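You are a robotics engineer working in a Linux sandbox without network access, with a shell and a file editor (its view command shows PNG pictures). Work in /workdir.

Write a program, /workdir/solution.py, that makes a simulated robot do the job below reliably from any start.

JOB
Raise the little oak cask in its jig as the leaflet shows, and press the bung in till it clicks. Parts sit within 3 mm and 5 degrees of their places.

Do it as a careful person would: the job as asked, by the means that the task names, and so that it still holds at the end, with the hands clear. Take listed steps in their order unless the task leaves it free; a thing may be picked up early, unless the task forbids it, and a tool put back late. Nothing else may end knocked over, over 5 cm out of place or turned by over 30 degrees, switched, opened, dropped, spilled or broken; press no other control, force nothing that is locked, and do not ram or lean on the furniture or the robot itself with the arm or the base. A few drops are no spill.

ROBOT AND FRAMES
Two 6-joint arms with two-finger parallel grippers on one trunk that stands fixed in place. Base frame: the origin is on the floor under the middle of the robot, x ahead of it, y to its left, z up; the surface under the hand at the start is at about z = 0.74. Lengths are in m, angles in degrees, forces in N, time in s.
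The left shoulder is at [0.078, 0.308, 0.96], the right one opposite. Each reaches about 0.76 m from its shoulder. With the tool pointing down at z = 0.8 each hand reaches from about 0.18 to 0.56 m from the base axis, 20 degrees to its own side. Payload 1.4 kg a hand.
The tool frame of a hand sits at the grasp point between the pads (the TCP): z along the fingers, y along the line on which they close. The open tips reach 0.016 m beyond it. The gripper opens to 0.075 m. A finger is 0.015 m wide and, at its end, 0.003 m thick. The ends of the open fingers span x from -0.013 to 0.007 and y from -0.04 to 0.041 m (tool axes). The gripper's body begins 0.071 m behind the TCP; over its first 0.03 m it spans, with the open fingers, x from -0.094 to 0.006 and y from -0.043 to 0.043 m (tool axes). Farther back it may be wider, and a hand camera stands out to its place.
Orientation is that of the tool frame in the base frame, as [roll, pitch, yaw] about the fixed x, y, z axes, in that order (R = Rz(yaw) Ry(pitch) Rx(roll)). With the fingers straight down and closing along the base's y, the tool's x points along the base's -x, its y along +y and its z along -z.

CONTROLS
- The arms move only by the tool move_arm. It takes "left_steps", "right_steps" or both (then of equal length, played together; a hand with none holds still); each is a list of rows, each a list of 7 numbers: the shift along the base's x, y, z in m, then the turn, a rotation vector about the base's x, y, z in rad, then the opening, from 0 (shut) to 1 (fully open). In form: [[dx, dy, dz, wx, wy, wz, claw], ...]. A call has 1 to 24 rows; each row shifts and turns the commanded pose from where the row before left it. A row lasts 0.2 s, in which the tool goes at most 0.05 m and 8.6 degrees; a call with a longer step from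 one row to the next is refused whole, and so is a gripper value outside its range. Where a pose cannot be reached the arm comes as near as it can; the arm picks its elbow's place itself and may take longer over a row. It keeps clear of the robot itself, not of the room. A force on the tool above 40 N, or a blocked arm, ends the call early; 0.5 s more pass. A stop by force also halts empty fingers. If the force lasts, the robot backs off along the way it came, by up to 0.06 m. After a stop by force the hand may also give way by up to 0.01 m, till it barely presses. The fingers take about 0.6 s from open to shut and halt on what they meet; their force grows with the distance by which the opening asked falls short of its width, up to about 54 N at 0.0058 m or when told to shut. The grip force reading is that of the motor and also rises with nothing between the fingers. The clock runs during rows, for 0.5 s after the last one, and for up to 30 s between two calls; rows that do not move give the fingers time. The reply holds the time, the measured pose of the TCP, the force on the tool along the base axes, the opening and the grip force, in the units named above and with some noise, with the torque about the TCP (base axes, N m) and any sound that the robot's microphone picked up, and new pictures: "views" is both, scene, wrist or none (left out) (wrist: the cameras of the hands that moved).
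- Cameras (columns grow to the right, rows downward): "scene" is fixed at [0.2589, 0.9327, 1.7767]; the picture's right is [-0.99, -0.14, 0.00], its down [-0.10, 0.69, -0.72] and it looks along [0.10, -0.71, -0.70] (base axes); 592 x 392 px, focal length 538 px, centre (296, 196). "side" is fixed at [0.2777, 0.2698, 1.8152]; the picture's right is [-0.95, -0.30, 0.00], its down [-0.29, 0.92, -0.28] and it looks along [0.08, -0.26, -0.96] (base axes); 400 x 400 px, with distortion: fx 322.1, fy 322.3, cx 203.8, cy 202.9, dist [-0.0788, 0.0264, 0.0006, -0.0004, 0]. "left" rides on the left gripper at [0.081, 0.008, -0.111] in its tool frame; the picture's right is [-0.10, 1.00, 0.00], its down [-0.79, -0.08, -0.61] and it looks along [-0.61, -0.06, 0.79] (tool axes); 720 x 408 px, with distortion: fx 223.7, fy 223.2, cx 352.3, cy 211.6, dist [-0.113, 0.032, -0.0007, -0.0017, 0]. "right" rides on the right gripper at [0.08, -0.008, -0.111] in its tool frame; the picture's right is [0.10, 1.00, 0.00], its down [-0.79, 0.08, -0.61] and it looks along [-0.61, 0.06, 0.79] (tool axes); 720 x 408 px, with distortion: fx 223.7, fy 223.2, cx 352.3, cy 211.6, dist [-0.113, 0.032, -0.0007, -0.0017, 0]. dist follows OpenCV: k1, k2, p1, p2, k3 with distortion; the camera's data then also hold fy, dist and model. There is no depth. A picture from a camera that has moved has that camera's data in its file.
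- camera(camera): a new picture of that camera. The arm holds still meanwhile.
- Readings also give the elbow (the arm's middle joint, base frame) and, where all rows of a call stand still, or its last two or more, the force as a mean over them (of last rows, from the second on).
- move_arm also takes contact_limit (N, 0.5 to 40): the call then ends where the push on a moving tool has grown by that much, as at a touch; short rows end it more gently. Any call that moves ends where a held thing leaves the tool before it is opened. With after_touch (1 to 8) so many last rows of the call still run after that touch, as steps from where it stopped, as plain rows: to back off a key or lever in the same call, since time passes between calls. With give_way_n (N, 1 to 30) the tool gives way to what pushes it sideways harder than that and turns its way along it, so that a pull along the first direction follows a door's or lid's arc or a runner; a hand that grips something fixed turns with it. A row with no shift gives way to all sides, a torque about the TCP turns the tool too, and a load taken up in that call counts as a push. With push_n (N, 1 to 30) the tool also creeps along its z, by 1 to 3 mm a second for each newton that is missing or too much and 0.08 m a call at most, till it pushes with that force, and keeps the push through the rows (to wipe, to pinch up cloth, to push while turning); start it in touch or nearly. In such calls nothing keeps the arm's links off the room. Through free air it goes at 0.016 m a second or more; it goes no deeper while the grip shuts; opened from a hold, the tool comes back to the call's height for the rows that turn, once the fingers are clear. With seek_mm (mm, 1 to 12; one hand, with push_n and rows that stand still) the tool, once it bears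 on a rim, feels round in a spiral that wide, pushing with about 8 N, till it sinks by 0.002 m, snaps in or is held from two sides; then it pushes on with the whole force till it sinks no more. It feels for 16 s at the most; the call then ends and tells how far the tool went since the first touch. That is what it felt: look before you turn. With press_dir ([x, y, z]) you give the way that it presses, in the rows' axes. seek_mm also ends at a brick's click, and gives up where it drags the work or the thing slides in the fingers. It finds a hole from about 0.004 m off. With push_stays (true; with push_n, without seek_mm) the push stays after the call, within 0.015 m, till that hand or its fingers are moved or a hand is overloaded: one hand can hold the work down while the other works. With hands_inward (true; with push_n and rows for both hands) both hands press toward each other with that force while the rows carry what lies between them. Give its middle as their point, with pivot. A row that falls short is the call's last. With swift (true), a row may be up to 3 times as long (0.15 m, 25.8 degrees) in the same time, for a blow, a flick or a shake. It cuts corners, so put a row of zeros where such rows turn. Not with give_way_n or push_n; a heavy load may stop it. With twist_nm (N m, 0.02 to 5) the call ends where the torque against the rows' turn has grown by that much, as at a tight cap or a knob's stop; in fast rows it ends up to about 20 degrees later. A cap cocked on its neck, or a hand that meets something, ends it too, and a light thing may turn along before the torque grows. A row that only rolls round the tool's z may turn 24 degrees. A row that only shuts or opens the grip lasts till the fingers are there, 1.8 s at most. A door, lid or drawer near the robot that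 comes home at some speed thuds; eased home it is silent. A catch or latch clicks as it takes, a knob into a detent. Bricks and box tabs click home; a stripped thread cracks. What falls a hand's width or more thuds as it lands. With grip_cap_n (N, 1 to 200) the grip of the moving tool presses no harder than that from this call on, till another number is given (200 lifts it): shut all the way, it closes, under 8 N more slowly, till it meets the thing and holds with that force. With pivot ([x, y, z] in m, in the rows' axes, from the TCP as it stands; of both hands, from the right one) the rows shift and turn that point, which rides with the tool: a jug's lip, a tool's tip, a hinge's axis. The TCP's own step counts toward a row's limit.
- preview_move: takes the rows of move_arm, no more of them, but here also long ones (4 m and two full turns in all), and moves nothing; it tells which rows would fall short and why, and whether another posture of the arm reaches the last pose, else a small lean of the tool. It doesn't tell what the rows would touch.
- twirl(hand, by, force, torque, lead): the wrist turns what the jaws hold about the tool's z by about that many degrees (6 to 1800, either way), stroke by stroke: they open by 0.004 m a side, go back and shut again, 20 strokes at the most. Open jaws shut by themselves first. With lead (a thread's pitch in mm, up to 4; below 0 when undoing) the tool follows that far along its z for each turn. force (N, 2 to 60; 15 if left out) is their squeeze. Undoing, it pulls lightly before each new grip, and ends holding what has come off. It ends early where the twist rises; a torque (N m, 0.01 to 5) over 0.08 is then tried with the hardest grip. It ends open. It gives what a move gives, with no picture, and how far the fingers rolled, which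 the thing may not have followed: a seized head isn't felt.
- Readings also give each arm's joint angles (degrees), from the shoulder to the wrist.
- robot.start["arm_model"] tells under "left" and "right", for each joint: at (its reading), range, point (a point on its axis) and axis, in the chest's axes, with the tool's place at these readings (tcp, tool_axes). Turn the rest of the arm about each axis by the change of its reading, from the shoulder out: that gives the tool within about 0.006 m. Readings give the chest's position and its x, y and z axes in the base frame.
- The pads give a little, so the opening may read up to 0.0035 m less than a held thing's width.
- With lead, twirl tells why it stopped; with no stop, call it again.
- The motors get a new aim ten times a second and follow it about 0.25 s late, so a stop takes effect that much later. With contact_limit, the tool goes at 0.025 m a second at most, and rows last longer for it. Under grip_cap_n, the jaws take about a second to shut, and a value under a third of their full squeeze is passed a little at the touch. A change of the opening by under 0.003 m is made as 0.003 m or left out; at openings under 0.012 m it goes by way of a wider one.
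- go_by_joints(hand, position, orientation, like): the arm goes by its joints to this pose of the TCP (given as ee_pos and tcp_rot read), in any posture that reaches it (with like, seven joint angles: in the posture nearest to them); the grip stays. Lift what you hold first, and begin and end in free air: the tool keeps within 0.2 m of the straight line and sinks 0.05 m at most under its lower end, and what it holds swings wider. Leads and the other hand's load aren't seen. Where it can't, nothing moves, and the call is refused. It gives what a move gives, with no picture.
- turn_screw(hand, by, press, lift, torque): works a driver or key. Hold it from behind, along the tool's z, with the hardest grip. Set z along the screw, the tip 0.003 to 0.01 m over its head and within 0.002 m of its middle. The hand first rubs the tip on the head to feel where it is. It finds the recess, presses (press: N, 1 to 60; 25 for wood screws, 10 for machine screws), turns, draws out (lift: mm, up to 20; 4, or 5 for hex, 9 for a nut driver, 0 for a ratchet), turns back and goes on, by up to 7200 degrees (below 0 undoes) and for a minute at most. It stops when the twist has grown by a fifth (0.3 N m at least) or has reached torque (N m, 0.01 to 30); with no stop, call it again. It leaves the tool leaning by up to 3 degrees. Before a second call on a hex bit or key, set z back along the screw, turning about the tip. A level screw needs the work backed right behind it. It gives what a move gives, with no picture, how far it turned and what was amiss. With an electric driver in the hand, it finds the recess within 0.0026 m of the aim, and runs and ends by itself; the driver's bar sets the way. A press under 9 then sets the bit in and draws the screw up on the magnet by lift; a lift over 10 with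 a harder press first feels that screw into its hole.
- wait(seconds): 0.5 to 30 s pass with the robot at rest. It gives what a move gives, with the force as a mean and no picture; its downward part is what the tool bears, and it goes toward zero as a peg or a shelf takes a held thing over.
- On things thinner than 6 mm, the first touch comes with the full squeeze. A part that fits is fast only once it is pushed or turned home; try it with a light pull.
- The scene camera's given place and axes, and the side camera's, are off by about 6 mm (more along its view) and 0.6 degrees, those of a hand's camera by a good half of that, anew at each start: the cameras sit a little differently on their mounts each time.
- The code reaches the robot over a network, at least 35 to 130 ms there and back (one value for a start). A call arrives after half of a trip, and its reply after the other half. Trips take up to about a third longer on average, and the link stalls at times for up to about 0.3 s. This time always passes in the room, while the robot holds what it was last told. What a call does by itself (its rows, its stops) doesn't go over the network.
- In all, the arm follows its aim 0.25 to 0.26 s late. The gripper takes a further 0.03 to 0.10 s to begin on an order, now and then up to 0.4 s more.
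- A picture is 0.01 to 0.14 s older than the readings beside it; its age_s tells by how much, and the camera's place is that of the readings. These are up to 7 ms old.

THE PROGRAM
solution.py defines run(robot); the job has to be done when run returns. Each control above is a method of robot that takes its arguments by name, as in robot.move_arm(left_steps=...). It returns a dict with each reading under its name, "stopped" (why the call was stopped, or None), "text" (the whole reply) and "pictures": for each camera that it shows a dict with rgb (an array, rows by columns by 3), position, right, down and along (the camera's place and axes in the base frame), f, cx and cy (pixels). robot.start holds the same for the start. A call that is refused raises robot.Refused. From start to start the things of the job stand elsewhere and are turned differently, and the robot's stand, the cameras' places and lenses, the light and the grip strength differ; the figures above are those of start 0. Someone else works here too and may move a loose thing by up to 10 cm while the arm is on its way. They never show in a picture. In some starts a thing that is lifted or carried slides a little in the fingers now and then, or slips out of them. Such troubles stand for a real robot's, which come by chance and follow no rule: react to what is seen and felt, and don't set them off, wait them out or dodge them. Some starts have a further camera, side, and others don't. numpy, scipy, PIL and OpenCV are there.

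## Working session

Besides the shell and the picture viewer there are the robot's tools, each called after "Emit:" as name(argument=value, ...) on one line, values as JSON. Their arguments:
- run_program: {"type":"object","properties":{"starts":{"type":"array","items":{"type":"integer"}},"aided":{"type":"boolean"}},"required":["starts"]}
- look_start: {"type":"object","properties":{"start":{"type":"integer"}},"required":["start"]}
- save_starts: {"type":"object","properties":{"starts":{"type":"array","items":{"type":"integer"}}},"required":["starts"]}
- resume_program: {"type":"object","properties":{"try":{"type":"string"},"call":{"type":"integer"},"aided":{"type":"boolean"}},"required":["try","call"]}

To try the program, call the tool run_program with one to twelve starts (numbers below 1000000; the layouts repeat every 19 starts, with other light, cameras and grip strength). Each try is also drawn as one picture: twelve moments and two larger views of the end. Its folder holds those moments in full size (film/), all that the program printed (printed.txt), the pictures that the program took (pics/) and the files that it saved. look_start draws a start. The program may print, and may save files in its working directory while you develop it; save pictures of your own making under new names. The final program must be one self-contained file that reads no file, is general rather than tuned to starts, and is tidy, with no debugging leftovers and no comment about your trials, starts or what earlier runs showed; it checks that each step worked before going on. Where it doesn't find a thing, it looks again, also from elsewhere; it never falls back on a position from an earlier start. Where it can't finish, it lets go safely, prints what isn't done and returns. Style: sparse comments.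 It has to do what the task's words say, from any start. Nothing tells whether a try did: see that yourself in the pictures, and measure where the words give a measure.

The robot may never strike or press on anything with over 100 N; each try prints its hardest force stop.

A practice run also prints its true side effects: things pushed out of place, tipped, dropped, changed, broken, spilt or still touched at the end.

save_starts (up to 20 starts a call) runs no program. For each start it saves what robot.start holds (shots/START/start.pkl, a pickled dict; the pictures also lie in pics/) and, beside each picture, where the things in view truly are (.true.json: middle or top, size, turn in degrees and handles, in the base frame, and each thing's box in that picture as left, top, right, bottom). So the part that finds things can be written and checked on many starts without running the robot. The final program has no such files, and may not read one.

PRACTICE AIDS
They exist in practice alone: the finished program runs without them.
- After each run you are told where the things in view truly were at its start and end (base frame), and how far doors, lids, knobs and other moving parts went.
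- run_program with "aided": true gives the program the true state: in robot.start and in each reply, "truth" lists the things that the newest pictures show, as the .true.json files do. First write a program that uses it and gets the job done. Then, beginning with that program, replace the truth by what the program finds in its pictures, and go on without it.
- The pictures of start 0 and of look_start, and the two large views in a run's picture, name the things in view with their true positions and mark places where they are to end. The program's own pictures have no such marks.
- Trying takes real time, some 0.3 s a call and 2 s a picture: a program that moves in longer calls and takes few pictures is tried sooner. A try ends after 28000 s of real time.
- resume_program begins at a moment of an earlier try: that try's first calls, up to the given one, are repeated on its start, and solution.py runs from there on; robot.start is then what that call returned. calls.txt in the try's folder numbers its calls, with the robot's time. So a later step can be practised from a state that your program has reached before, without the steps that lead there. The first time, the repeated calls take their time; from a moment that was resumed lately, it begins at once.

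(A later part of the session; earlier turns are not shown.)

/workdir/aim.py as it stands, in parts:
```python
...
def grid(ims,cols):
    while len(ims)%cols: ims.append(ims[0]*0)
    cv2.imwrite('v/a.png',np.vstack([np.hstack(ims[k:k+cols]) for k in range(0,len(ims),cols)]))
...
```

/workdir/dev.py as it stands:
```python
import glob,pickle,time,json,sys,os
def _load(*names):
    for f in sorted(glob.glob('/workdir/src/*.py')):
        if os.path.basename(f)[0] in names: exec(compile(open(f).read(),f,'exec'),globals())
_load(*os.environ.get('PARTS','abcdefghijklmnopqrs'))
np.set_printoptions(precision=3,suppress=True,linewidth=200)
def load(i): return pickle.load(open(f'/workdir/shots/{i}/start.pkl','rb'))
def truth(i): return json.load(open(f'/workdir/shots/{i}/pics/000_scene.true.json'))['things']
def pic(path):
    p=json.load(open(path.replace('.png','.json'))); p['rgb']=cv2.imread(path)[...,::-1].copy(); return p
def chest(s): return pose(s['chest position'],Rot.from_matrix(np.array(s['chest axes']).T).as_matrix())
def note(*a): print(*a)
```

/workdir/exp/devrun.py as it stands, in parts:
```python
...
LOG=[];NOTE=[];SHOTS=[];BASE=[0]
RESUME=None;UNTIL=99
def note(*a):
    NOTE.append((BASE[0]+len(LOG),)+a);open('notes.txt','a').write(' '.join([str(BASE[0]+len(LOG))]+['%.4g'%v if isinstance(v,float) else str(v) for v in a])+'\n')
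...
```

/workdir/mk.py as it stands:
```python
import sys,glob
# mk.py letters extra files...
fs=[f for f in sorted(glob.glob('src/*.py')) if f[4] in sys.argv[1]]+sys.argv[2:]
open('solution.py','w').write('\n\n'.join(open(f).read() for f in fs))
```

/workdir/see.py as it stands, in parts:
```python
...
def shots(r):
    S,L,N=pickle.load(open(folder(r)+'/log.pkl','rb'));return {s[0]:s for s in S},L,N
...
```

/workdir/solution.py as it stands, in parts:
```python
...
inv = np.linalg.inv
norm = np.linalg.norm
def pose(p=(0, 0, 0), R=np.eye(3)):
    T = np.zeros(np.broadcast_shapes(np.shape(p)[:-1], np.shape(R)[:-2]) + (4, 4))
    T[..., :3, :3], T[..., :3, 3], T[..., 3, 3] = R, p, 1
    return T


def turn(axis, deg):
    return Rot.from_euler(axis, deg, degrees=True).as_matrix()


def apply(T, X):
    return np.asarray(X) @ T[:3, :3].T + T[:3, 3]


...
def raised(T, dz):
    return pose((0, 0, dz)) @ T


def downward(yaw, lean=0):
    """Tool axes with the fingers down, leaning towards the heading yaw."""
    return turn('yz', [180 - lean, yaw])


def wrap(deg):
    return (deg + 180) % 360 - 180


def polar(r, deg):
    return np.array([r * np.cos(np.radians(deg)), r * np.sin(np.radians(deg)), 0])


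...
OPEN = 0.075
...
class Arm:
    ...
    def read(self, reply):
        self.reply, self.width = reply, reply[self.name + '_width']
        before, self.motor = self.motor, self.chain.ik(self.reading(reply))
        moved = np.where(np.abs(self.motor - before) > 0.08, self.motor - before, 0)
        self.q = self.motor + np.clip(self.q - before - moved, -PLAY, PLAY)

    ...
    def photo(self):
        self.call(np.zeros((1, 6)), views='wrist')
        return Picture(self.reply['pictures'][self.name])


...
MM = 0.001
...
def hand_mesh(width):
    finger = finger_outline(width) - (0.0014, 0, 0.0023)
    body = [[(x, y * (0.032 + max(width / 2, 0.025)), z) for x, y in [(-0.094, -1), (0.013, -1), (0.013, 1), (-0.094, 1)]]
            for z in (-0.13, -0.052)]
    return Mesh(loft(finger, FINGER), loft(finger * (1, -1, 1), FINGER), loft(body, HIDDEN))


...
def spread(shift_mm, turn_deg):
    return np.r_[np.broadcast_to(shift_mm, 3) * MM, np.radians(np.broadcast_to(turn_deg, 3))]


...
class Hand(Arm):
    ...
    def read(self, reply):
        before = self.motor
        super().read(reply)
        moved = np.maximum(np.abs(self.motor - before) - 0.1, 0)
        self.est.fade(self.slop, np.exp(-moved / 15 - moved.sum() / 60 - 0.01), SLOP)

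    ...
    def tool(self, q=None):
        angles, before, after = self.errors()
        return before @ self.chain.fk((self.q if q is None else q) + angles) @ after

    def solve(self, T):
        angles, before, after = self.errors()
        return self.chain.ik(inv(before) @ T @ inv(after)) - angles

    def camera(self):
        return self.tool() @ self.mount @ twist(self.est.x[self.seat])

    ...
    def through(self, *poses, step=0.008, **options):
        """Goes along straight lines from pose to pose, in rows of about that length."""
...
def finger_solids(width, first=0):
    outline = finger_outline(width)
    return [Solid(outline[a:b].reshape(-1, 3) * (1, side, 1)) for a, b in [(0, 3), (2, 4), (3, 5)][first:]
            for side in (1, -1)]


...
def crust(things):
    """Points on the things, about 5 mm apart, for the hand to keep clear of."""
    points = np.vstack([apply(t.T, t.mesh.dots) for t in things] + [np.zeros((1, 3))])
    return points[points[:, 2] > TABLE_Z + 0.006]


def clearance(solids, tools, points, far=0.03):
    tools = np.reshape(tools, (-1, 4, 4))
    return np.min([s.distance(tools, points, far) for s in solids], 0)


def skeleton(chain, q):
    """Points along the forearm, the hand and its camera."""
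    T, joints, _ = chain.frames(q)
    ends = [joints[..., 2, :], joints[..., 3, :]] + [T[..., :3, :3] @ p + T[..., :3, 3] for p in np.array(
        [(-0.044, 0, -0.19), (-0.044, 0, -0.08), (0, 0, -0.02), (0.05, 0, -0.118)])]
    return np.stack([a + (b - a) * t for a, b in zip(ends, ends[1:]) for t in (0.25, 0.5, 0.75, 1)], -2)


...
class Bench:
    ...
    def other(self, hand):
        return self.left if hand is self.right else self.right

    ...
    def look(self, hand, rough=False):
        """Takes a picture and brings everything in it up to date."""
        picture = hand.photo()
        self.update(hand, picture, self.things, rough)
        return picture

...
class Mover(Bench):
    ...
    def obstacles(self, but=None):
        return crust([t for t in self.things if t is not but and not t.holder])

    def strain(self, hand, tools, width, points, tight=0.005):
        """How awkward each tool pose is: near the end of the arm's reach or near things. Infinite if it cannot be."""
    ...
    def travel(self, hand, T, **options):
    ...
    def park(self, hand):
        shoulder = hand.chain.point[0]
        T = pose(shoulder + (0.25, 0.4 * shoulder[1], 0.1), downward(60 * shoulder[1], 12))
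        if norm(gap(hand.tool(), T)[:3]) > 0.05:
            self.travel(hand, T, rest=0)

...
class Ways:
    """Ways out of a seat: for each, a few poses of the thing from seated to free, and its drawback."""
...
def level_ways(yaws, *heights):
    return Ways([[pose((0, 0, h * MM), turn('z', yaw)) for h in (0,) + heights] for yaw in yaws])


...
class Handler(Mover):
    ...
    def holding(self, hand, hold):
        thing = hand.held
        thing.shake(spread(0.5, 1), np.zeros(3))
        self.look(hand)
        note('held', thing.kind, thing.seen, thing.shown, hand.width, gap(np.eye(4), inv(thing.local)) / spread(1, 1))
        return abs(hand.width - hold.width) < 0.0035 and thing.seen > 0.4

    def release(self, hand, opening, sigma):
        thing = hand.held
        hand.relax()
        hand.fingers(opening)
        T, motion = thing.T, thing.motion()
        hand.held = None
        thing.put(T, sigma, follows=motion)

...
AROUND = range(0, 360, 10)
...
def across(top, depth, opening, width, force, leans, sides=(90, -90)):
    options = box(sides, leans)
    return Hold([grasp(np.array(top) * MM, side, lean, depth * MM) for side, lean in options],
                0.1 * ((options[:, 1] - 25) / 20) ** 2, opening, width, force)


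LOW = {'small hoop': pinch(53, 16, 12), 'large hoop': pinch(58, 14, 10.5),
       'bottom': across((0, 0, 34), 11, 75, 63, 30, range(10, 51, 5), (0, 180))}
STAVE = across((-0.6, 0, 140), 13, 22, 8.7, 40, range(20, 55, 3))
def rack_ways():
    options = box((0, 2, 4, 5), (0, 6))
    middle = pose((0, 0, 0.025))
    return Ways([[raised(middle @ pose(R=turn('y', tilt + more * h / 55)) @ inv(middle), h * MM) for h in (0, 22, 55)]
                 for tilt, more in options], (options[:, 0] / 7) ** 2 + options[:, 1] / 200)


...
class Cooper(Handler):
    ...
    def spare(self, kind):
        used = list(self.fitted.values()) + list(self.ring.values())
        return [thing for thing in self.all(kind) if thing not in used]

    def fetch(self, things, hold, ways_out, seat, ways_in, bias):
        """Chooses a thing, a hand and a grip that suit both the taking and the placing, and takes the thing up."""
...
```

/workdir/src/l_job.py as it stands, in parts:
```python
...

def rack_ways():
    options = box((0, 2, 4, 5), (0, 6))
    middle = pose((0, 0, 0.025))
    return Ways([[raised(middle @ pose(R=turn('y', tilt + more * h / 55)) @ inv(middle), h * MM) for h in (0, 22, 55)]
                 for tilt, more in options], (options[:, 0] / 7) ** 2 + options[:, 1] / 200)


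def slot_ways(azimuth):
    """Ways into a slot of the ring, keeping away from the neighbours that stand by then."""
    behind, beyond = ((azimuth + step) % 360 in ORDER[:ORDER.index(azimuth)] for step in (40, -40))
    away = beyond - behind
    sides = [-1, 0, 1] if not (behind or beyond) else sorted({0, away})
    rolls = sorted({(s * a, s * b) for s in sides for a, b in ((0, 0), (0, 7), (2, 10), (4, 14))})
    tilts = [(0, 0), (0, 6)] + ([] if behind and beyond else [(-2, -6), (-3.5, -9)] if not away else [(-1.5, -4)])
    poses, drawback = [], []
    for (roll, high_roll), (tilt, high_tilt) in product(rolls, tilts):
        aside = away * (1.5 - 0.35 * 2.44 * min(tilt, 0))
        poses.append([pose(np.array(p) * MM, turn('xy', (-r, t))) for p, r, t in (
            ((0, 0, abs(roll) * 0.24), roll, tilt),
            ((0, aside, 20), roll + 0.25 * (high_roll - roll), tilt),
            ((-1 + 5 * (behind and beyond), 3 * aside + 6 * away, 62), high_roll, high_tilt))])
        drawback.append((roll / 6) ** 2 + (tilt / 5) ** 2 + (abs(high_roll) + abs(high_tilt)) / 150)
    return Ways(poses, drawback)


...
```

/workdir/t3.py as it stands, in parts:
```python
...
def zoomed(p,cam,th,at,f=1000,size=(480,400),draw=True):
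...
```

```bash
cd /workdir && ls runs runs/014* runs/013*/ v exp && cat runs/014*/notes.txt && cat runs/013*/notes.txt runs/012*/notes.txt && cat calib.py aim.py
```

```text
exp:
devrun.py
e1.py
e2.py
e3.py
e4.py
geo.py
log.py

runs:
002_start16
003_start16
004_start7
005_start5
005_start7
006_start5
006_start7
007_start7
008_start7
009_start1
009_start12
009_start14
009_start2
009_start3
009_start9
010_start3
011_start3
012_start3
013_start3
014_start3

runs/013_start3/:
calls.txt
film
film.png
log.pkl
notes.txt
pics
printed.txt
solution.py
state2.pkl
state3.pkl
state4.pkl
state99.pkl

runs/014_start3:
calls.txt
film
film.png
log.pkl
notes.txt
pics
printed.txt
solution.py
state4.pkl
state99.pkl

v:
a.png
b.png
panel0.png
panel1.png
panel2.png
panel3.png
panel4.png
panel5.png
scenes0.png
scenes12.png
scenes18.png
scenes6.png
133 STEP 4 (20,) 1
133 plan 1.621 left stave [0.5 0.3 0.7] lean 44 [-0.9  0.   0.   0.   2.   0. ]
149 grip stave [-0.5 -0.   0.1  0.   0.1 -0. ] 0.0087
151 held stave 0.8594 87 0.0087 [ -1.1   4.1 143.5 101.3 102.1 -42.4]
151 way [0.2] [ 0.   0.   0.5 -2.   0.   0. ] [ 0.  0. 20. -4.  0.  0.] [ -1.   0.  62. -10.   0.   0.]
155 held stave 0.9064 155 0.0084 [ -1.1   3.6 145.5 104.6 104.3 -36.2]
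184 hover [-0.2  0.8  0.  -0.2  0.3 -0.7]
186 dipped [-1.   2.3 -7.   0.4  0.8 -0.7]
186 FAIL Failed('stuck') [('stand', 1353)]
64 STEP 2 ('bottom',) 1
64 plan 0.06263 left bottom [0.4 0.  0.7] lean 35 [  0.   0.   0.   0.   0. 180.]
80 grip bottom [ 1.7  0.  -0.6 -0.   0.7  0. ] 0.063
82 held bottom 0.6959 248 0.063 [   2.6    0.    41.1 -171.2   -1.4   54.2]
82 way [0.] [  0.   0.   0.   0.   0. 180.] [  0.   0.  11.   0.   0. 180.] [  0.   0.  35.   0.   0. 180.]
85 held bottom 0.7407 244 0.063 [   2.8    0.    41.4 -170.8   -1.2   54.8]
90 hover [-0.3 -0.4  0.1  0.3  0.3  0. ]
92 dipped [-0.  -0.5 -5.9 -0.  -0.2  0.1]
94 down [-0.2 -0.3  1.4 -0.4  0.8  0.2]
98 laid 0.8826 [-0.8 -0.1  1.3  0.1  0.9 -0. ]
98 STEP 3 ('waist hoop',) 13
98 plan 0.09813 left large hoop [0.4 0.3 0.7] lean 25 [  0.   0.   0.  -0.  -0. -90.]
111 grip large hoop [-0.8  0.  -0.2 -0.  -0.4  0. ] 0.0006
113 held large hoop 0.5205 410 0.0006 [  57.9   -3.6   20.2 -113.   114.7   25.3]
113 way [0.] [   0.    0.    0.   -0.   -0. -160.] [   0.    0.   14.   -0.   -0. -160.] [   0.    0.   30.   -0.   -0. -160.]
116 held large hoop 0.7874 389 0.0006 [  58.    -3.5   20.3 -113.3  114.3   25.5]
125 hover [ 0.8 -0.1 -0.3 -0.4 -0.2 -0.1]
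127 dipped [ 0.7 -0.2 -7.1 -0.9 -0.3  0. ]
129 down [ 0.8 -0.6  1.2  0.1  0.  -0.1]
133 laid 0.8024 [ 1.  -0.7  1.6 -0.  -0.1 -0.5]
133 STEP 4 (20,) 36
133 plan 1.621 left stave [0.5 0.3 0.7] lean 44 [-0.9  0.   0.   0.   2.   0. ]
136 FAIL Failed('moved') [('stand', 1341), ('fetch', 1280)]
0 STEP 0 () 1
28 STEP 1 ('foot hoop',) 34
28 plan 0.05589 left small hoop [0.4 0.1 0.7] lean 30 [   0.    0.    0.   -0.   -0. -120.]
39 grip small hoop [-0.2  0.  -0.2 -0.  -0.1 -0. ] 0.0012
41 held small hoop 0.7281 334 0.0012 [  52.8   -3.9   19.5 -109.5  110.7   30.2]
41 way [0.] [   0.    0.    0.   -0.   -0. -160.] [   0.    0.   41.   -0.   -0. -160.] [   0.    0.   62.   -0.   -0. -160.]
44 held small hoop 0.6468 338 0.0012 [  52.6   -3.9   19.2 -109.2  110.9   31.2]
56 hover [-0.5 -0.1  0.5  0.5  0.2 -0.1]
58 dipped [  0.6  -2.  -10.8  -0.4  -0.5  -0. ]
60 down [ 0.5 -2.   0.9 -0.2 -0.5  0.5]
64 laid 0.5335 [ 0.2 -1.8  0.8  0.1 -0.7  0.8]
64 STEP 2 ('bottom',) 43
64 plan 0.597 left bottom [0.4 0.  0.7] lean 45 [  0.   0.   0.   0.   0. 180.]
80 grip bottom [ 0.1  0.   0.4  0.  -0.2 -0. ] 0.015
82 held bottom 0.6545 202 0.015 [   0.2   -5.4   40.2 -101.8  100.9   41.8]
82 way [0.6] [  0.   0.   0.   0.   0. 180.] [  0.   0.  11.   0.   0. 180.] [  0.   0.  35.   0.   0. 180.]
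82 FAIL ):
  File "solution.py", line 1377, in run
    save(job,robot,f'state{k}.pkl');note('STEP',k,a[:1],round(time.process_time()));f(*a)
                                                                                    ~^^^^
  File "solution.py", line 1290, in lay
    way = self.bring(hand, hold, seat, ways)
  File "solution.py", line 1277, in bring
    self.travel(hand, seat() @ way[-1] @ inv(thing.local))
    ~~~~~~~~~~~^^^^^^^^^^^^^^^^^^^^^^^^^^^^^^^^^^^^^^^^^^^
  File "solution.py", line 1043, in travel
    way, path = self.route(hand, goal), []
                ~~~~~~~~~~^^^^^^^^^^^^
  File "solution.py", line 1037, in route
    raise Halted('no clear way')
<run_path>.Halted: no clear way

# per-picture camera poses against the known fixtures (development only)
from aim import *
class Cam:
    def __init__(s,est,T,sig): s.est,s.T0,s.at=est,T,est.add(sig)
    def camera(s): return nudge(s.T0,s.est.x[s.at])
    def camera_motion(s):
        J=np.zeros((6,len(s.est.x)));J[:,s.at]=at_origin(s.camera()[:3,3]);return J
RACKS={5:Mesh(rack_piece(5)),4:Mesh(rack_piece(4))};YS=[.092,.148,.204,.26,.316,-.192,-.248,-.304,-.36]
class Still:
    def __init__(s,mesh,T): s.mesh,s.T=mesh,T
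def fixed(est):
    z=np.zeros(6)
    return [Thing(est,'jig',pose((.5405,-.05,.7555)),z),Thing(est,'rack',pose((.5094,.204,.74)),z,RACKS[5]),Thing(est,'rack',pose((.5094,-.276,.74)),z,RACKS[4])]+[Thing(est,'stave',pose((.5577-RING,y,.748),turn('z',180)),z) for y in YS]
def loose(est,tr,sig=spread([.5,.5,0],[0,0,1])):
    return [Thing(est,t['name'].replace('cask ',''),pose((*t['centre'][:2],.74),turn('z',t['yaw']+90)),sig) for t in tr if 'stave' not in t['name']]
def overlay(p,things,sc=1.3,crop=None):
    im=cv2.resize((255*(p['rgb'][...,::-1]/255)**.75).astype('u1'),None,fx=sc,fy=sc,interpolation=cv2.INTER_CUBIC);pc=Picture(p)
    for t in things:
        if len(t.points['X']):
            d,s=pc.edges(t.points,2)
            for uv,ok in zip(t.points['uv'],(s>.3)&(abs(d)<1.3)): cv2.circle(im,tuple(np.round(((uv+.5)*sc-.5)*8).astype(int)),6,(255,0,0) if ok else (0,0,255),-1,16,3)
    im=im[::-1,::-1].copy()
    if crop: c=(np.array(crop)*sc).astype(int);im=im[c[1]:c[3],c[0]:c[2]].copy()
    return im
if __name__=='__main__':
    _,poses=pickle.load(open('ba2.pkl','rb'));_,MT=pickle.load(open('bah.pkl','rb'));ims=[];rows=[]
    for f,T in poses.items():
        s=7 if 'start7' in f else 5;h='left' if 'left' in f else 'right'
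        if '004' in f[:9] and int(f[-13:-10])>22: continue
        est=Filter();cam=Cam(est,T,spread(2,.5));th=fixed(est)+loose(est,truth(s));p=pic(f);pc=Picture(p);t=time.time()
        align(est,cam,pc,th,[Still(hand_mesh(.075),T@inv(MT[f'{h}{s}']))])
        print(f[5:],est.x[:6]*[1e3,1e3,1e3,57,57,57],''.join('%d'%min(9,t.seen*10) if t.shown>20 else '.' for t in th),round(time.time()-t,2))
        if any(k in f for k in ['7/pics/016','5/pics/073','5/pics/150','7/pics/021']): ims.append(overlay(p,th))
        for t in th:
            o=t.points
            if t.seen>.4:
                o=select(o,(o['stuff'][:,0]==o['stuff'][:,1])&(o['stuff'][:,2]==o['stuff'][:,3])&(np.ptp(o['up'][:,:2],axis=1)<.3)&(np.ptp(o['up'][:,2:],axis=1)<.3))
                if len(o['X']): v=np.log(sample(pc.rgb,o['uv'][:,None]+o['normal'][:,None]*np.array([[-2],[2]]))+12);rows.append((o['stuff'][:,1:3],o['up'][:,1:3],v[:,1]-v[:,0]))
    grid(ims,2);pickle.dump(rows,open('colour.pkl','wb'))
from dev import *
def view(p,uv,f=1500,size=(600,600),roll=0,gamma=.65):
    "perspective view centred on pixel uv (coords in the upright-turned picture)"
    L=Lens(p);z=L.rays([(719-uv[0],407-uv[1])])[0];z/=norm(z);x=np.array([-1.,0,0]);x-=z*(x@z);x/=norm(x);R=np.c_[x,np.cross(z,x),z]@turn('z',roll)
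    g=np.mgrid[:size[1],:size[0]];X=np.stack([(g[1]-size[0]/2)/f,(g[0]-size[1]/2)/f,g[0]*0+1],-1)@R.T
    m=L.pixels(X).astype('f4');im=cv2.remap(p['rgb'],m[...,0],m[...,1],cv2.INTER_LANCZOS4)[...,::-1].astype('f4')
    im=(255*(im/np.percentile(im,99.5)).clip(0,1)**gamma).astype('u1')
    for x in range(0,size[0],50): cv2.putText(im,str(x),(x,10),0,.35,(255,0,0));cv2.line(im,(x,0),(x,15),(255,0,0))
    for y in range(0,size[1],50): cv2.putText(im,str(y),(0,y),0,.35,(255,0,0));cv2.line(im,(0,y),(25,y),(255,0,0))
    return im
def grid(ims,cols):
    while len(ims)%cols: ims.append(ims[0]*0)
    cv2.imwrite('v/a.png',np.vstack([np.hstack(ims[k:k+cols]) for k in range(0,len(ims),cols)]))
def logs(run): return pickle.load(open(f'runs/{run}/log.pkl','rb'))
```

View /workdir/start0/pics/000_scene.png

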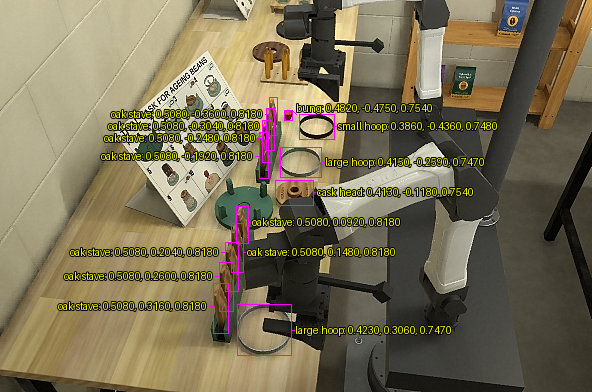

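```bash
cd /workdir && export OMP_NUM_THREADS=1 && python3 see.py 014 151,155,160,172,184,186 - && cp v/a.png v/b.png && python3 see.py 014 155,160,166,172,184,186 held:20 900 3 && cat runs/014*/calls.txt | tail -60 | cut -c1-160
```

```text
127 284.4 s move_arm
128 287.1 s move_arm
129 287.8 s move_arm
130 289.2 s move_arm
131 290.3 s move_arm
132 293.1 s move_arm
133 293.8 s move_arm
134 301.3 s move_arm
135 305.7 s move_arm
136 306.4 s move_arm
137 309.2 s move_arm
138 310.0 s move_arm
139 311.5 s move_arm
140 312.3 s move_arm
141 314.7 s move_arm
142 315.4 s move_arm
143 317.0 s move_arm
144 317.8 s move_arm
145 319.5 s move_arm
146 320.2 s move_arm
147 321.2 s move_arm
148 323.0 s move_arm
149 323.9 s move_arm
150 327.8 s move_arm
151 328.5 s move_arm
152 336.2 s move_arm
153 339.9 s move_arm
154 343.7 s move_arm
155 344.4 s move_arm
156 347.7 s move_arm
157 348.5 s move_arm
158 350.5 s move_arm
159 351.8 s move_arm
160 353.2 s move_arm
161 354.5 s move_arm
162 355.9 s move_arm
163 357.2 s move_arm
164 358.0 s move_arm
165 360.0 s move_arm
166 361.4 s move_arm
167 362.7 s move_arm
168 364.1 s move_arm
169 365.8 s move_arm
170 367.1 s move_arm
171 367.9 s move_arm
172 370.6 s move_arm
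173 371.9 s move_arm
174 373.7 s move_arm
175 375.0 s move_arm
176 376.7 s move_arm
177 378.1 s move_arm
178 378.9 s move_arm
179 381.0 s move_arm
180 382.3 s move_arm
181 383.7 s move_arm
182 385.0 s move_arm
183 386.6 s move_arm
184 387.9 s move_arm
185 389.9 s move_arm
186 390.6 s move_arm
```

View /workdir/v/b.png

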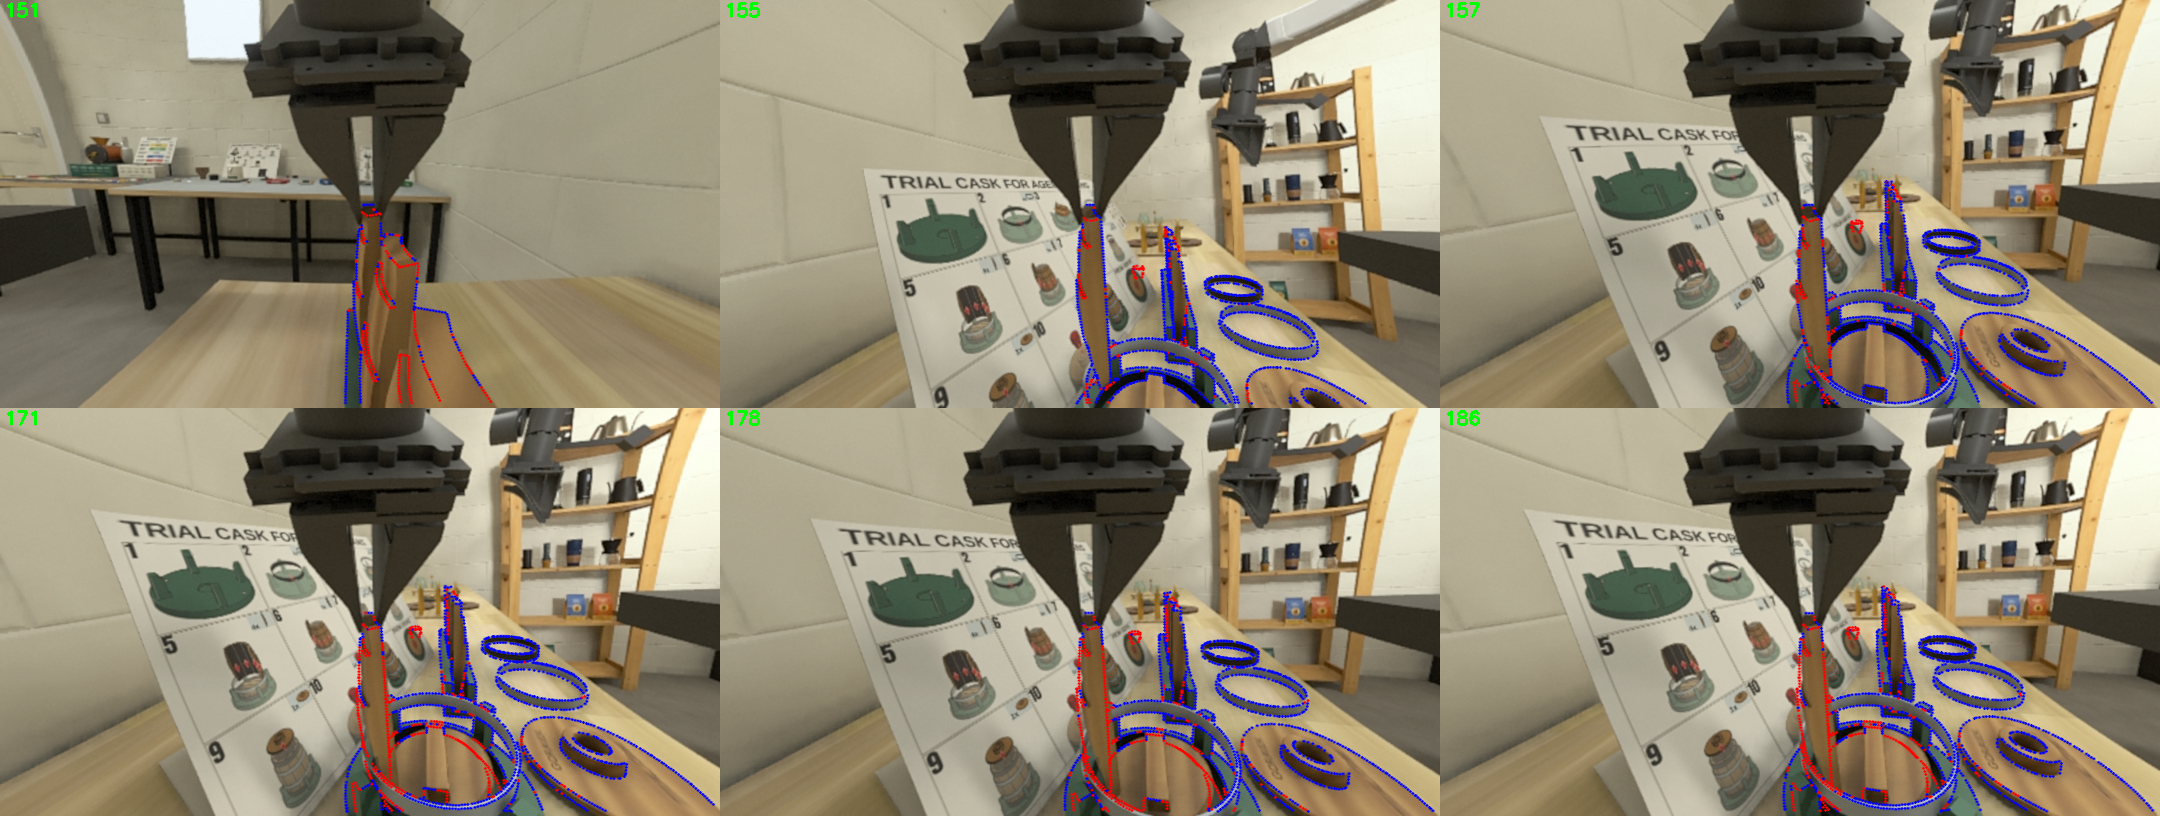

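View /workdir/v/a.png

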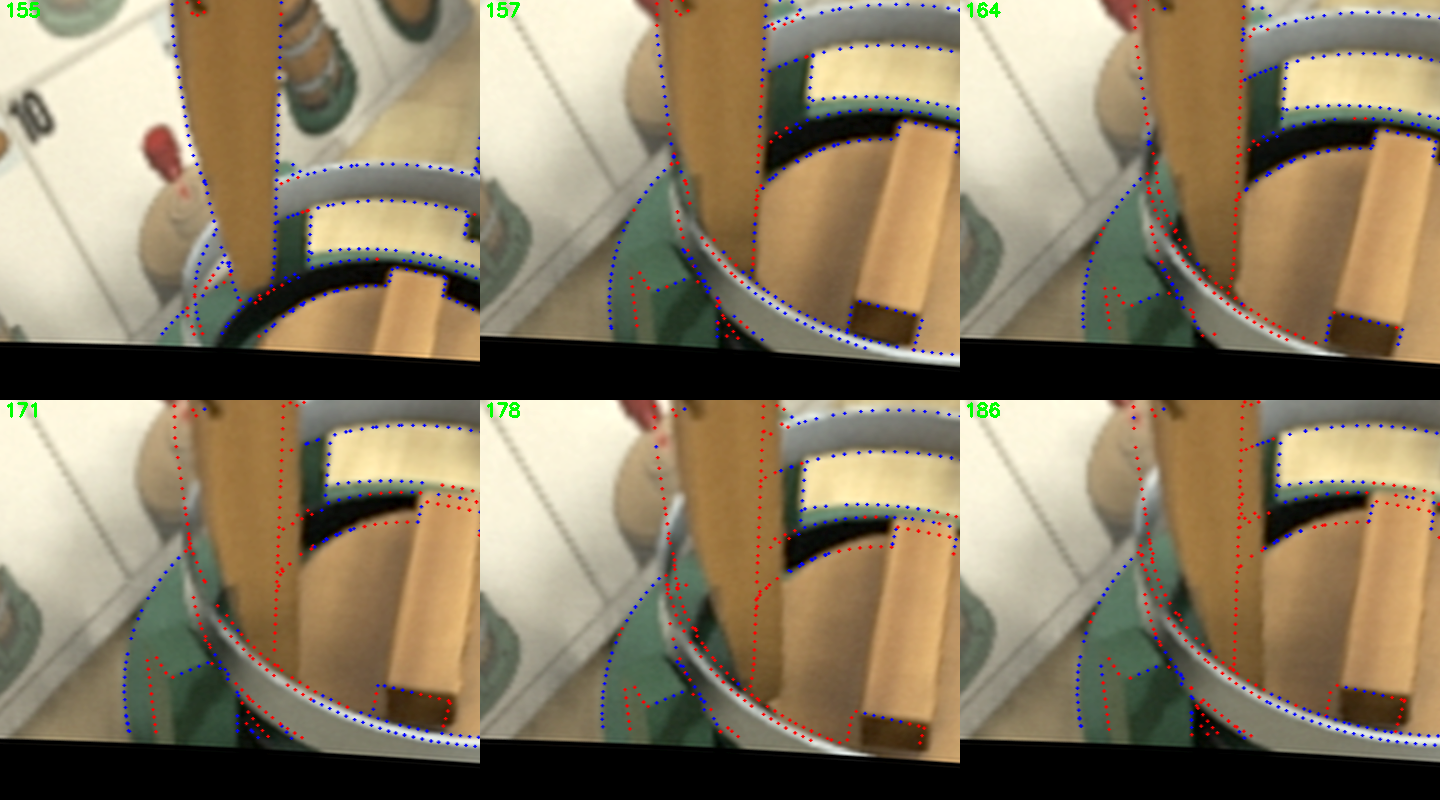

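```bash
cd /workdir && export OMP_NUM_THREADS=1 && python3 - <<'E'
from see import *
for t in truth(3):
    if 'stave' not in t['name'] or t['centre'][1]>.3: print({k:v for k,v in t.items() if k!='box'})
S,L,N=shots('014')
for i,(k,r) in enumerate(L):
    n=134+i
    if 'truth' in r and n in(149,151,155,157,164,186):
        tr=r['truth'];tr=tr['things'] if isinstance(tr,dict) else tr
        T=[t[1] for t in S[n][5] if t[4]] if n in S else []
        for t in tr:
            if ('stave' in t['name'] and t['centre'][2]>.82) or ('bottom' in t['name'] and n in(155,186)): print(n,{k:v for k,v in t.items() if k!='box'})
        if T: print('   est',apply(T[0],(.0026,0,.07)),T[0][:3,2],np.degrees(np.arccos(T[0][2,2])))
E
cat > exp/show.py <<'E'
HEAD = across((0, 0, 29), 11, 60, 38.4, 30, range(15, 46, 5))
BUNG = across((0, 0, 28), 10, 50, 26.5, 15, range(20, 46, 5))
def _obstacles(self, but=None):
    pts = crust([t for t in self.things if t is not but and not t.holder])
    h = getattr(self, 'shower', None)
    if h:
        pts = np.vstack([pts, apply(h.held.T, h.held.mesh.dots), apply(h.tool(), hand_mesh(h.width).dots)] + [apply(h.tool(), s.corners) for s in h.body])
    return pts
Cooper.obstacles = _obstacles
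def show(self, kind, hold, views):
    things = self.spare(kind)
    if kind == 'stave':
        ways, out = level_ways(AROUND, 1, 2), rack_ways()
        things = [t for t in things if 0.1 < t.T[1, 3] < 0.27]
    else:
        ways = out = level_ways((0, 180) if kind == 'bottom' else AROUND, 20, 45)
        ways = level_ways(AROUND, 1, 2)
    seat = pose((0.36, 0, 0.88 if kind == 'stave' else 0.93))
    hand = self.fetch(things, hold, out, seat, ways, lambda h, t: 0)
    thing, eye = hand.held, self.other(hand)
    home = raised(hand.tool(), -0.055 if kind == 'stave' else -0.043)
    grip = inv(thing.local)
    toward = np.array([0.5, -1 if hand is self.left else 1, 0])
    T = max((seat @ w[0] @ grip for w in ways.poses), key=lambda T: T[:3, 2] @ toward)
    self.travel(hand, T)
    self.holding(hand, hold)
    self.shower = hand
    rng = np.random.default_rng(1)
    for point, radius, dist, elev, heading in views:
        tools, cost, ats = [], [], []
        for _ in range(2500):
            h = rng.uniform(-30, 130) * (1 if eye is self.right else -1)
            e, up, d = elev + rng.normal() * 1.0, rng.uniform(8, 28), dist * rng.uniform(1, 1.5)
            at = apply(thing.T, np.array(point) * MM) - polar(radius * MM, h)
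            z = downward(h, 90 - e)[:, 2]
            Tt = pose(at - d * MM * z, downward(h + rng.uniform(-25, 25), 90 - e - 37 + up)) @ pose(-eye.mount[:3, 3])
            own = np.degrees(np.arctan2(*thing.T[1::-1, 0]))
            tools.append(Tt); ats.append(at)
            cost.append(4 * (d / dist - 1) + (0 if heading is None else (min(abs(wrap(h - own - a)) for a in heading) / 12) ** 2))
        tools = np.array(tools)
        cost = np.array(cost) + self.strain(eye, tools, OPEN, self.obstacles(), 0.02)
        q = np.nan_to_num(eye.solve(tools))
        apart = cdist(skeleton(eye.chain, q).reshape(-1, 3), skeleton(hand.chain, hand.q)).reshape(len(q), -1).min(1)
        cost[(apart < 0.085) | (clearance(eye.body + finger_solids(OPEN), tools, self.obstacles()) < 0.014)] = np.inf
        for k in np.argsort(cost)[:2]:
            if cost[k] == np.inf: note('noview'); break
            try: self.travel(eye, tools[k])
            except Halted as e: note('halted', str(e)); continue
            picture = eye.photo()
            SHOTS.append((BASE[0] + len(LOG), eye.name, eye.camera(), hand.tool(), hand.width, [(thing.kind, thing.T, 1, 100, True)]))
            note('view', kind, cost[k], norm(eye.camera()[:3, 3] - ats[k]) * 1000, elev)
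            break
    self.park(eye)
    self.shower = None
    self.travel(hand, raised(home, 0.06))
    hand.through(home)
    self.release(hand, hold.opening, spread(2, 2))
    hand.through(raised(hand.tool(), 0.05))
    self.look(hand)
def steps(self):
    yield self.survey, ()
    S = lambda *a: show(self, *a)
    yield S, ('bottom', LOW['bottom'], [((0, 0, 14), 0, 85, 0, None), ((0, 0, 12), 42, 45, -20, None), ((0, 0, 18), 42, 45, 35, None)])
    yield S, ('head', HEAD, [((0, 0, 6), 0, 90, 0, None), ((0, 0, 0), 20, 65, -25, None)])
    yield S, ('bung', BUNG, [((0, 0, 10), 0, 50, 0, None), ((0, 0, 5), 0, 50, -20, None)])
    for kind in 'small hoop', 'large hoop':
        yield S, (kind, LOW[kind], [((0, 0, 7), 0, 100, 0, None), ((0, 0, 14), 56, 50, 60, None), ((0, 0, 0), 56, 45, -30, None)])
    yield S, ('stave', STAVE, [((0, 0, 20), 0, 55, 0, (90, -90)), ((0, 0, 20), 0, 55, 0, (0, 180, 45, -45, 135, -135)), ((0, 0, 70), 0, 90, 0, (90, -90)), ((0, 0, 0), 0, 50, -30, None)])
Cooper.steps = steps
E
python3 mk.py abcdefghijklmnopq exp/devrun.py exp/show.py && sed -i "s/RESUME=None/RESUME=('012_start3',1)/" solution.py && python3 -c "import ast;ast.parse(open('solution.py').read())"
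```

```text
{'name': 'small hoop', 'centre': [0.41, 0.145, 0.748], 'size': [0.108, 0.108, 0.016], 'yaw': -92.0, 'tilt': 0, 'foot_top_z': [0.74, 0.756]}
{'name': 'large hoop', 'centre': [0.382, -0.25, 0.747], 'size': [0.118, 0.118, 0.014], 'yaw': -89.0, 'tilt': 0, 'foot_top_z': [0.74, 0.754]}
{'name': 'large hoop', 'centre': [0.421, 0.335, 0.747], 'size': [0.118, 0.118, 0.014], 'yaw': -93.0, 'tilt': 0, 'foot_top_z': [0.74, 0.754]}
{'name': 'small hoop', 'centre': [0.382, -0.393, 0.748], 'size': [0.108, 0.108, 0.016], 'yaw': -103.0, 'tilt': 0, 'foot_top_z': [0.74, 0.756]}
{'name': 'cask bottom', 'centre': [0.402, 0.03, 0.757], 'size': [0.084, 0.084, 0.034], 'yaw': -89.0, 'tilt': 0, 'foot_top_z': [0.74, 0.774]}
{'name': 'oak stave', 'centre': [0.508, 0.316, 0.818], 'size': [0.041, 0.019, 0.14], 'yaw': -90.0, 'tilt': 0, 'foot_top_z': [0.748, 0.888]}
{'name': 'cask head', 'centre': [0.401, -0.101, 0.754], 'size': [0.105, 0.105, 0.029], 'yaw': -94.0, 'tilt': 0, 'foot_top_z': [0.74, 0.769]}
{'name': 'bung', 'centre': [0.591, -0.471, 0.754], 'size': [0.028, 0.028, 0.028], 'yaw': -57.0, 'tilt': 0, 'foot_top_z': [0.74, 0.768]}
151 {'name': 'oak stave', 'centre': [0.505, 0.314, 0.821], 'size': [0.041, 0.019, 0.14], 'yaw': -89.0, 'tilt': 5, 'foot_top_z': [0.749, 0.892]}
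   est [0.5   0.308 0.822] [-0.08   0.034  0.996] 4.987229518966261
155 {'name': 'cask bottom', 'centre': [0.541, -0.05, 0.769], 'size': [0.084, 0.084, 0.034], 'yaw': -90.0, 'tilt': 0, 'foot_top_z': [0.752, 0.786]}
155 {'name': 'oak stave', 'centre': [0.583, -0.024, 0.886], 'size': [0.041, 0.019, 0.14], 'yaw': 112.0, 'tilt': 15, 'foot_top_z': [0.813, 0.959]}
   est [ 0.577 -0.021  0.885] [-0.057  0.237  0.97 ] 14.139340609265368
157 {'name': 'oak stave', 'centre': [0.586, -0.027, 0.847], 'size': [0.041, 0.019, 0.14], 'yaw': 111.0, 'tilt': 4, 'foot_top_z': [0.775, 0.918]}
   est [ 0.581 -0.024  0.846] [-0.02   0.058  0.998] 3.49462019240802
164 {'name': 'oak stave', 'centre': [0.586, -0.031, 0.846], 'size': [0.041, 0.019, 0.14], 'yaw': 111.0, 'tilt': 5, 'foot_top_z': [0.774, 0.918]}
   est [ 0.581 -0.028  0.846] [-0.016  0.07   0.997] 4.124007552180608
186 {'name': 'cask bottom', 'centre': [0.539, -0.052, 0.772], 'size': [0.084, 0.084, 0.034], 'yaw': -88.0, 'tilt': 9, 'foot_top_z': [0.746, 0.798]}
186 {'name': 'oak stave', 'centre': [0.581, -0.028, 0.838], 'size': [0.041, 0.019, 0.14], 'yaw': 110.0, 'tilt': 4, 'foot_top_z': [0.767, 0.909]}
   est [ 0.58  -0.027  0.838] [-0.008  0.064  0.998] 3.7220279859068417
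```

```bash
cd /workdir && export OMP_NUM_THREADS=1 && python3 - <<'E'
from see import *
np.set_printoptions(precision=1)
S,L,N=shots('014')
for i,(k,r) in enumerate(L):
    n=134+i
    if n in(135,137,141,146,148,149,150,151,152,153,154,156):
        st=np.array(k['left_steps'])
        print(n,len(st),(st[:,:3].sum(0)*1e3),np.degrees(st[:,3:6].sum(0)),np.array(r['left_ee_pos'])*1e3,np.array(r['left_tcp_rot']),np.array(r['left_joint angles']),np.array(r['left_ft_force']),r['stopped'])
E
python3 see.py 014 146,151 held:100 500 2 2>&1 | tail -1; python3 see.py 014 146,151,155 tool:[20,0,30] 450 3
```

```text
135 19 [ 35.9 245.2 -21.3] [ 15.1 -29.   96.7] [494.2 310.7 942.7] [-169.7   43.4  -82.1] [ 10.   35.6   0.   70.1  77.2 134.3 105. ] [ 3.5 -1.3 -0.1] None
137 10 [ 16.5  -3.3 -46.7] [-1.1  7.4 -0.6] [506.5 311.6 912.9] [-177.6   44.1  -87.5] [  9.3  45.2   0.   60.9  82.  133.6 104. ] [-6.4  1.8 -0.8] None
141 8 [ -0.2  -0.1 -12. ] [-0.2 -1.2 -0.8] [507.2 311.  891.8] [-177.5   43.9  -87.8] [  9.3  45.5   0.   65.   77.1 133.5 103.6] [ 5.1 -1.6  0.7] None
146 1 [0. 0. 0.] [0. 0. 0.] [506.1 310.9 893.2] [-177.5   44.   -87.4] [  9.4  45.6   0.   64.6  77.8 133.5 104.1] [-0.6  0.  -0.1] None
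148 2 [0. 0. 0.] [0. 0. 0.] [506.3 311.2 893.2] [-177.5   44.   -87.4] [  9.3  45.6   0.   64.6  77.8 133.5 104.1] [ 0.7 -1.2 -0.5] None
149 2 [0. 0. 0.] [0. 0. 0.] [506.3 311.2 893.2] [-177.5   44.   -87.4] [  9.3  45.6   0.   64.6  77.8 133.4 104.1] [ 1.2 -0.8 -0.4] None
150 14 [-18.1  -1.6  59.5] [ 0.8 -6.4 -0.5] [502.5 304.7 899.3] [-171.9   42.   -83.8] [  9.9  39.9   0.   72.4  71.4 132.5 104.5] [ 12.   -0.6 -14. ] None
151 1 [0. 0. 0.] [0. 0. 0.] [502.4 303.8 899.7] [-171.8   41.9  -83.8] [ 10.   39.8   0.   72.4  71.5 132.4 104.5] [ 11.8   0.1 -14.7] None
152 17 [ -45.7 -116.6   15.9] [-23.4   4.  -10.5] [438.2 200.  971.5] [-173.9   21.9  -93.1] [ 18.5  23.9   0.   76.7  79.1 112.7 104.1] [-3.1  0.7 -1.7] None
153 16 [  61.5 -140.    -2.6] [-23.8 -17.7 -95.4] [499.   61.6 967.7] [-156.2   21.3  176.8] [21.7 36.1  0.  63.7 52.8 73.9 17.9] [-5.8  2.4 -2.7] None
154 16 [ 76.6 -56.3  -7.3] [ -6.  -38.4 -44.7] [572.8  -2.2 961.3] [-178.6   53.6  111.7] [ 22.8  47.6   0.   53.6  36.1  53.8 -31.6] [-7.1  1.7 -1.4] None
156 11 [ -4.3 -20.3 -42.5] [11.4  3.4 -0.6] [577.3 -21.7 925.5] [178.9  43.3 109.6] [ 26.8  64.9   0.   23.9  56.2  62.7 -34.4] [-5.2  2.4 -1.1] None
StopIteration
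```

View /workdir/v/a.png

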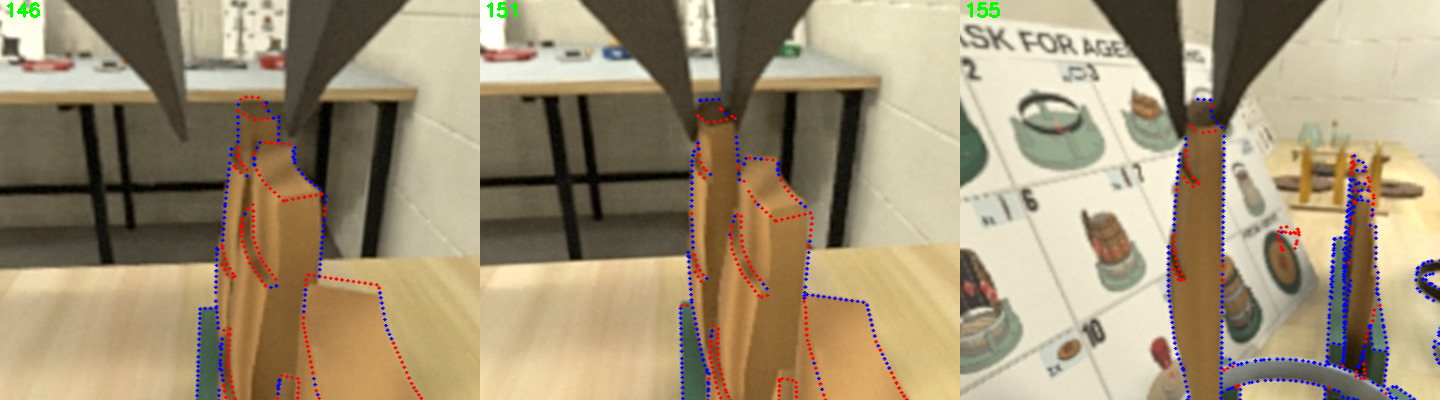

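```bash
cd /workdir && export OMP_NUM_THREADS=1 && python3 - <<'E'
import re
s=open('src/l_job.py').read()
a=s.index('def rack_ways');b=s.index('def slot_ways')
s=s[:a]+'''def rack_ways():
    """A stave jams if it leans in the rack before it has risen."""
    tilts = np.array([(-0.7, -0.7, -0.7), (-0.7, 0.5, 5), (0, 2, 11)])
    return Ways([[pose((0, 0, h * MM), turn('y', tilt)) for h, tilt in zip((0, 22, 55), row)] for row in tilts],
                [0, 0.1, 0.4])


'''+s[b:]
open('src/l_job.py','w').write(s)
E
python3 mk.py abcdefghijklmnopq exp/devrun.py exp/show.py && sed -i "s/RESUME=None/RESUME=('012_start3',1)/" solution.py && python3 -c "import ast;ast.parse(open('solution.py').read())"
```

```text
(no output)
```

Emit:
resume_program(try="012_start3", call=28, aided=true)

```text
start 3: the program ran to its end; ended at 296 s after 80 calls; force stops 0; side effects: none; picture: runs/015_start3/film.png
truly, at the start (base frame, m): small hoop middle [0.41, 0.145, 0.748], turned -92.0 degrees; large hoop middle [0.382, -0.25, 0.747], turned -89.0 degrees; large hoop middle [0.421, 0.335, 0.747], turned -93.0 degrees; small hoop middle [0.382, -0.393, 0.748], turned -103.0 degrees; cask bottom middle [0.402, 0.03, 0.757], turned -89.0 degrees; oak stave middle [0.508, 0.092, 0.818], turned -90.0 degrees; oak stave middle [0.508, 0.148, 0.818], turned -90.0 degrees; oak stave middle [0.508, 0.204, 0.818], turned -90.0 degrees; oak stave middle [0.508, 0.26, 0.818], turned -90.0 degrees; oak stave middle [0.508, 0.316, 0.818], turned -90.0 degrees; oak stave middle [0.508, -0.192, 0.818], turned -90.0 degrees; oak stave middle [0.508, -0.248, 0.818], turned -90.0 degrees; oak stave middle [0.508, -0.304, 0.818], turned -90.0 degrees; oak stave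 middle [0.508, -0.36, 0.818], turned -90.0 degrees; cask head middle [0.401, -0.101, 0.754], turned -94.0 degrees; bung middle [0.591, -0.471, 0.754], turned -57.0 degrees
truly, at the end (base frame, m): small hoop middle [0.38, 0.208, 0.748], turned -91.0 degrees; large hoop middle [0.382, -0.25, 0.747], turned -89.0 degrees; large hoop middle [0.421, 0.335, 0.747], turned -93.0 degrees; small hoop middle [0.382, -0.393, 0.748], turned -103.0 degrees; cask bottom middle [0.397, 0.034, 0.757], turned -89.0 degrees; oak stave middle [0.508, 0.092, 0.818], turned -90.0 degrees; oak stave middle [0.508, 0.148, 0.818], turned -90.0 degrees; oak stave middle [0.508, 0.204, 0.818], turned -90.0 degrees; oak stave middle [0.508, 0.26, 0.818], turned -90.0 degrees; oak stave middle [0.508, 0.316, 0.818], turned -90.0 degrees; oak stave middle [0.508, -0.192, 0.818], turned -90.0 degrees; oak stave middle [0.508, -0.248, 0.818], turned -90.0 degrees; oak stave middle [0.508, -0.304, 0.818], turned -90.0 degrees; oak stave middle [0.508, -0.36, 0.818], turned -90.0 degrees; cask head middle [0.395, -0.104, 0.754], turned -94.0 degrees; bung middle [0.586, -0.47, 0.754], turned -57.0 degrees
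4 Failed('moved')
```

```bash
cd /workdir && export OMP_NUM_THREADS=1 && cat runs/015*/notes.txt; cat > showv.py <<'E'
from see import *
r=sys.argv[1];S,L,N=shots(r);ims=[]
for n in N:
    if n[1]=='view':
        s=S[n[0]];p=picture(r,n[0],s[1],S);T=s[5][0][1];k=s[5][0][0]
        c=apply(T,(0,0,.02 if k=='stave' else .012));d=norm(c-s[2][:3,3]);size={'bung':.05,'stave':.08}.get(k,.14)
        im=zoomed(p,s[2],[],c,640*d/size,size=(640,400),draw=False);cv2.putText(im,str(n[0]),(4,16),0,.6,(0,255,0),2);ims.append(im)
grid(ims,3)
E
python3 showv.py 015
```

```text
28 STEP 1 ('bottom',) 1
28 plan 0.01531 left bottom [0.4 0.  0.7] lean 25 [  0.   0.   0.   0.   0. 180.]
37 grip bottom [-0.7 -0.   0.3  0.   0.  -0. ] 0.063
39 held bottom 0.6696 240 0.063 [  5.    0.   40.8 175.3  -0.1 -38.3]
41 held bottom 0.7384 224 0.063 [  5.    0.2  40.8 175.5  -1.5 -38.4]
41 noview
41 noview
41 noview
47 STEP 2 ('head',) 23
47 plan 0.0001063 right head [ 0.4 -0.1  0.7] lean 25 [  0.   0.   0.   0.   0. -60.]
61 grip head [-0.9  0.   0.2 -0.  -0.1 -0. ] 0.0393
63 held head 0.8944 295 0.0393 [   0.1   -4.8   34.7 -113.1  112.7   25.9]
65 held head 0.8662 292 0.0393 [   0.1   -4.9   34.8 -113.   112.7   26.1]
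65 noview
65 noview
71 STEP 3 ('bung',) 39
71 plan 0.0002234 right bung [ 0.6 -0.5  0.7] lean 25 [   0.    0.    0.   -0.   -0. -100.]
93 grip bung [ 0.3  0.   0.4 -0.   0.1  0. ] 0.0264
95 held bung 0.9764 68 0.0264 [   0.2   -4.8   37.3 -114.2  114.1   23.7]
98 held bung 0.9735 64 0.0264 [   0.2   -5.2   37.4 -114.3  113.7   24.2]
98 noview
98 noview
105 STEP 4 ('small hoop',) 56
105 plan 0.04006 left small hoop [0.4 0.1 0.7] lean 25 [   0.    0.    0.   -0.   -0. -120.]
108 FAIL Failed('moved') [('<lambda>', 1477), ('show', 1434), ('fetch', 1286)]Traceback (most recent call last):
  File "/workdir/showv.py", line 8, in <module>
    grid(ims,3)
    ~~~~^^^^^^^
  File "/workdir/aim.py", line 13, in grid
    cv2.imwrite('v/a.png',np.vstack([np.hstack(ims[k:k+cols]) for k in range(0,len(ims),cols)]))
                          ~~~~~~~~~^^^^^^^^^^^^^^^^^^^^^^^^^^^^^^^^^^^^^^^^^^^^^^^^^^^^^^^^^^^^
    return _nx.concatenate(arrs, 0, dtype=dtype, casting=casting)
           ~~~~~~~~~~~~~~~^^^^^^^^^^^^^^^^^^^^^^^^^^^^^^^^^^^^^^^
ValueError: need at least one array to concatenate
```

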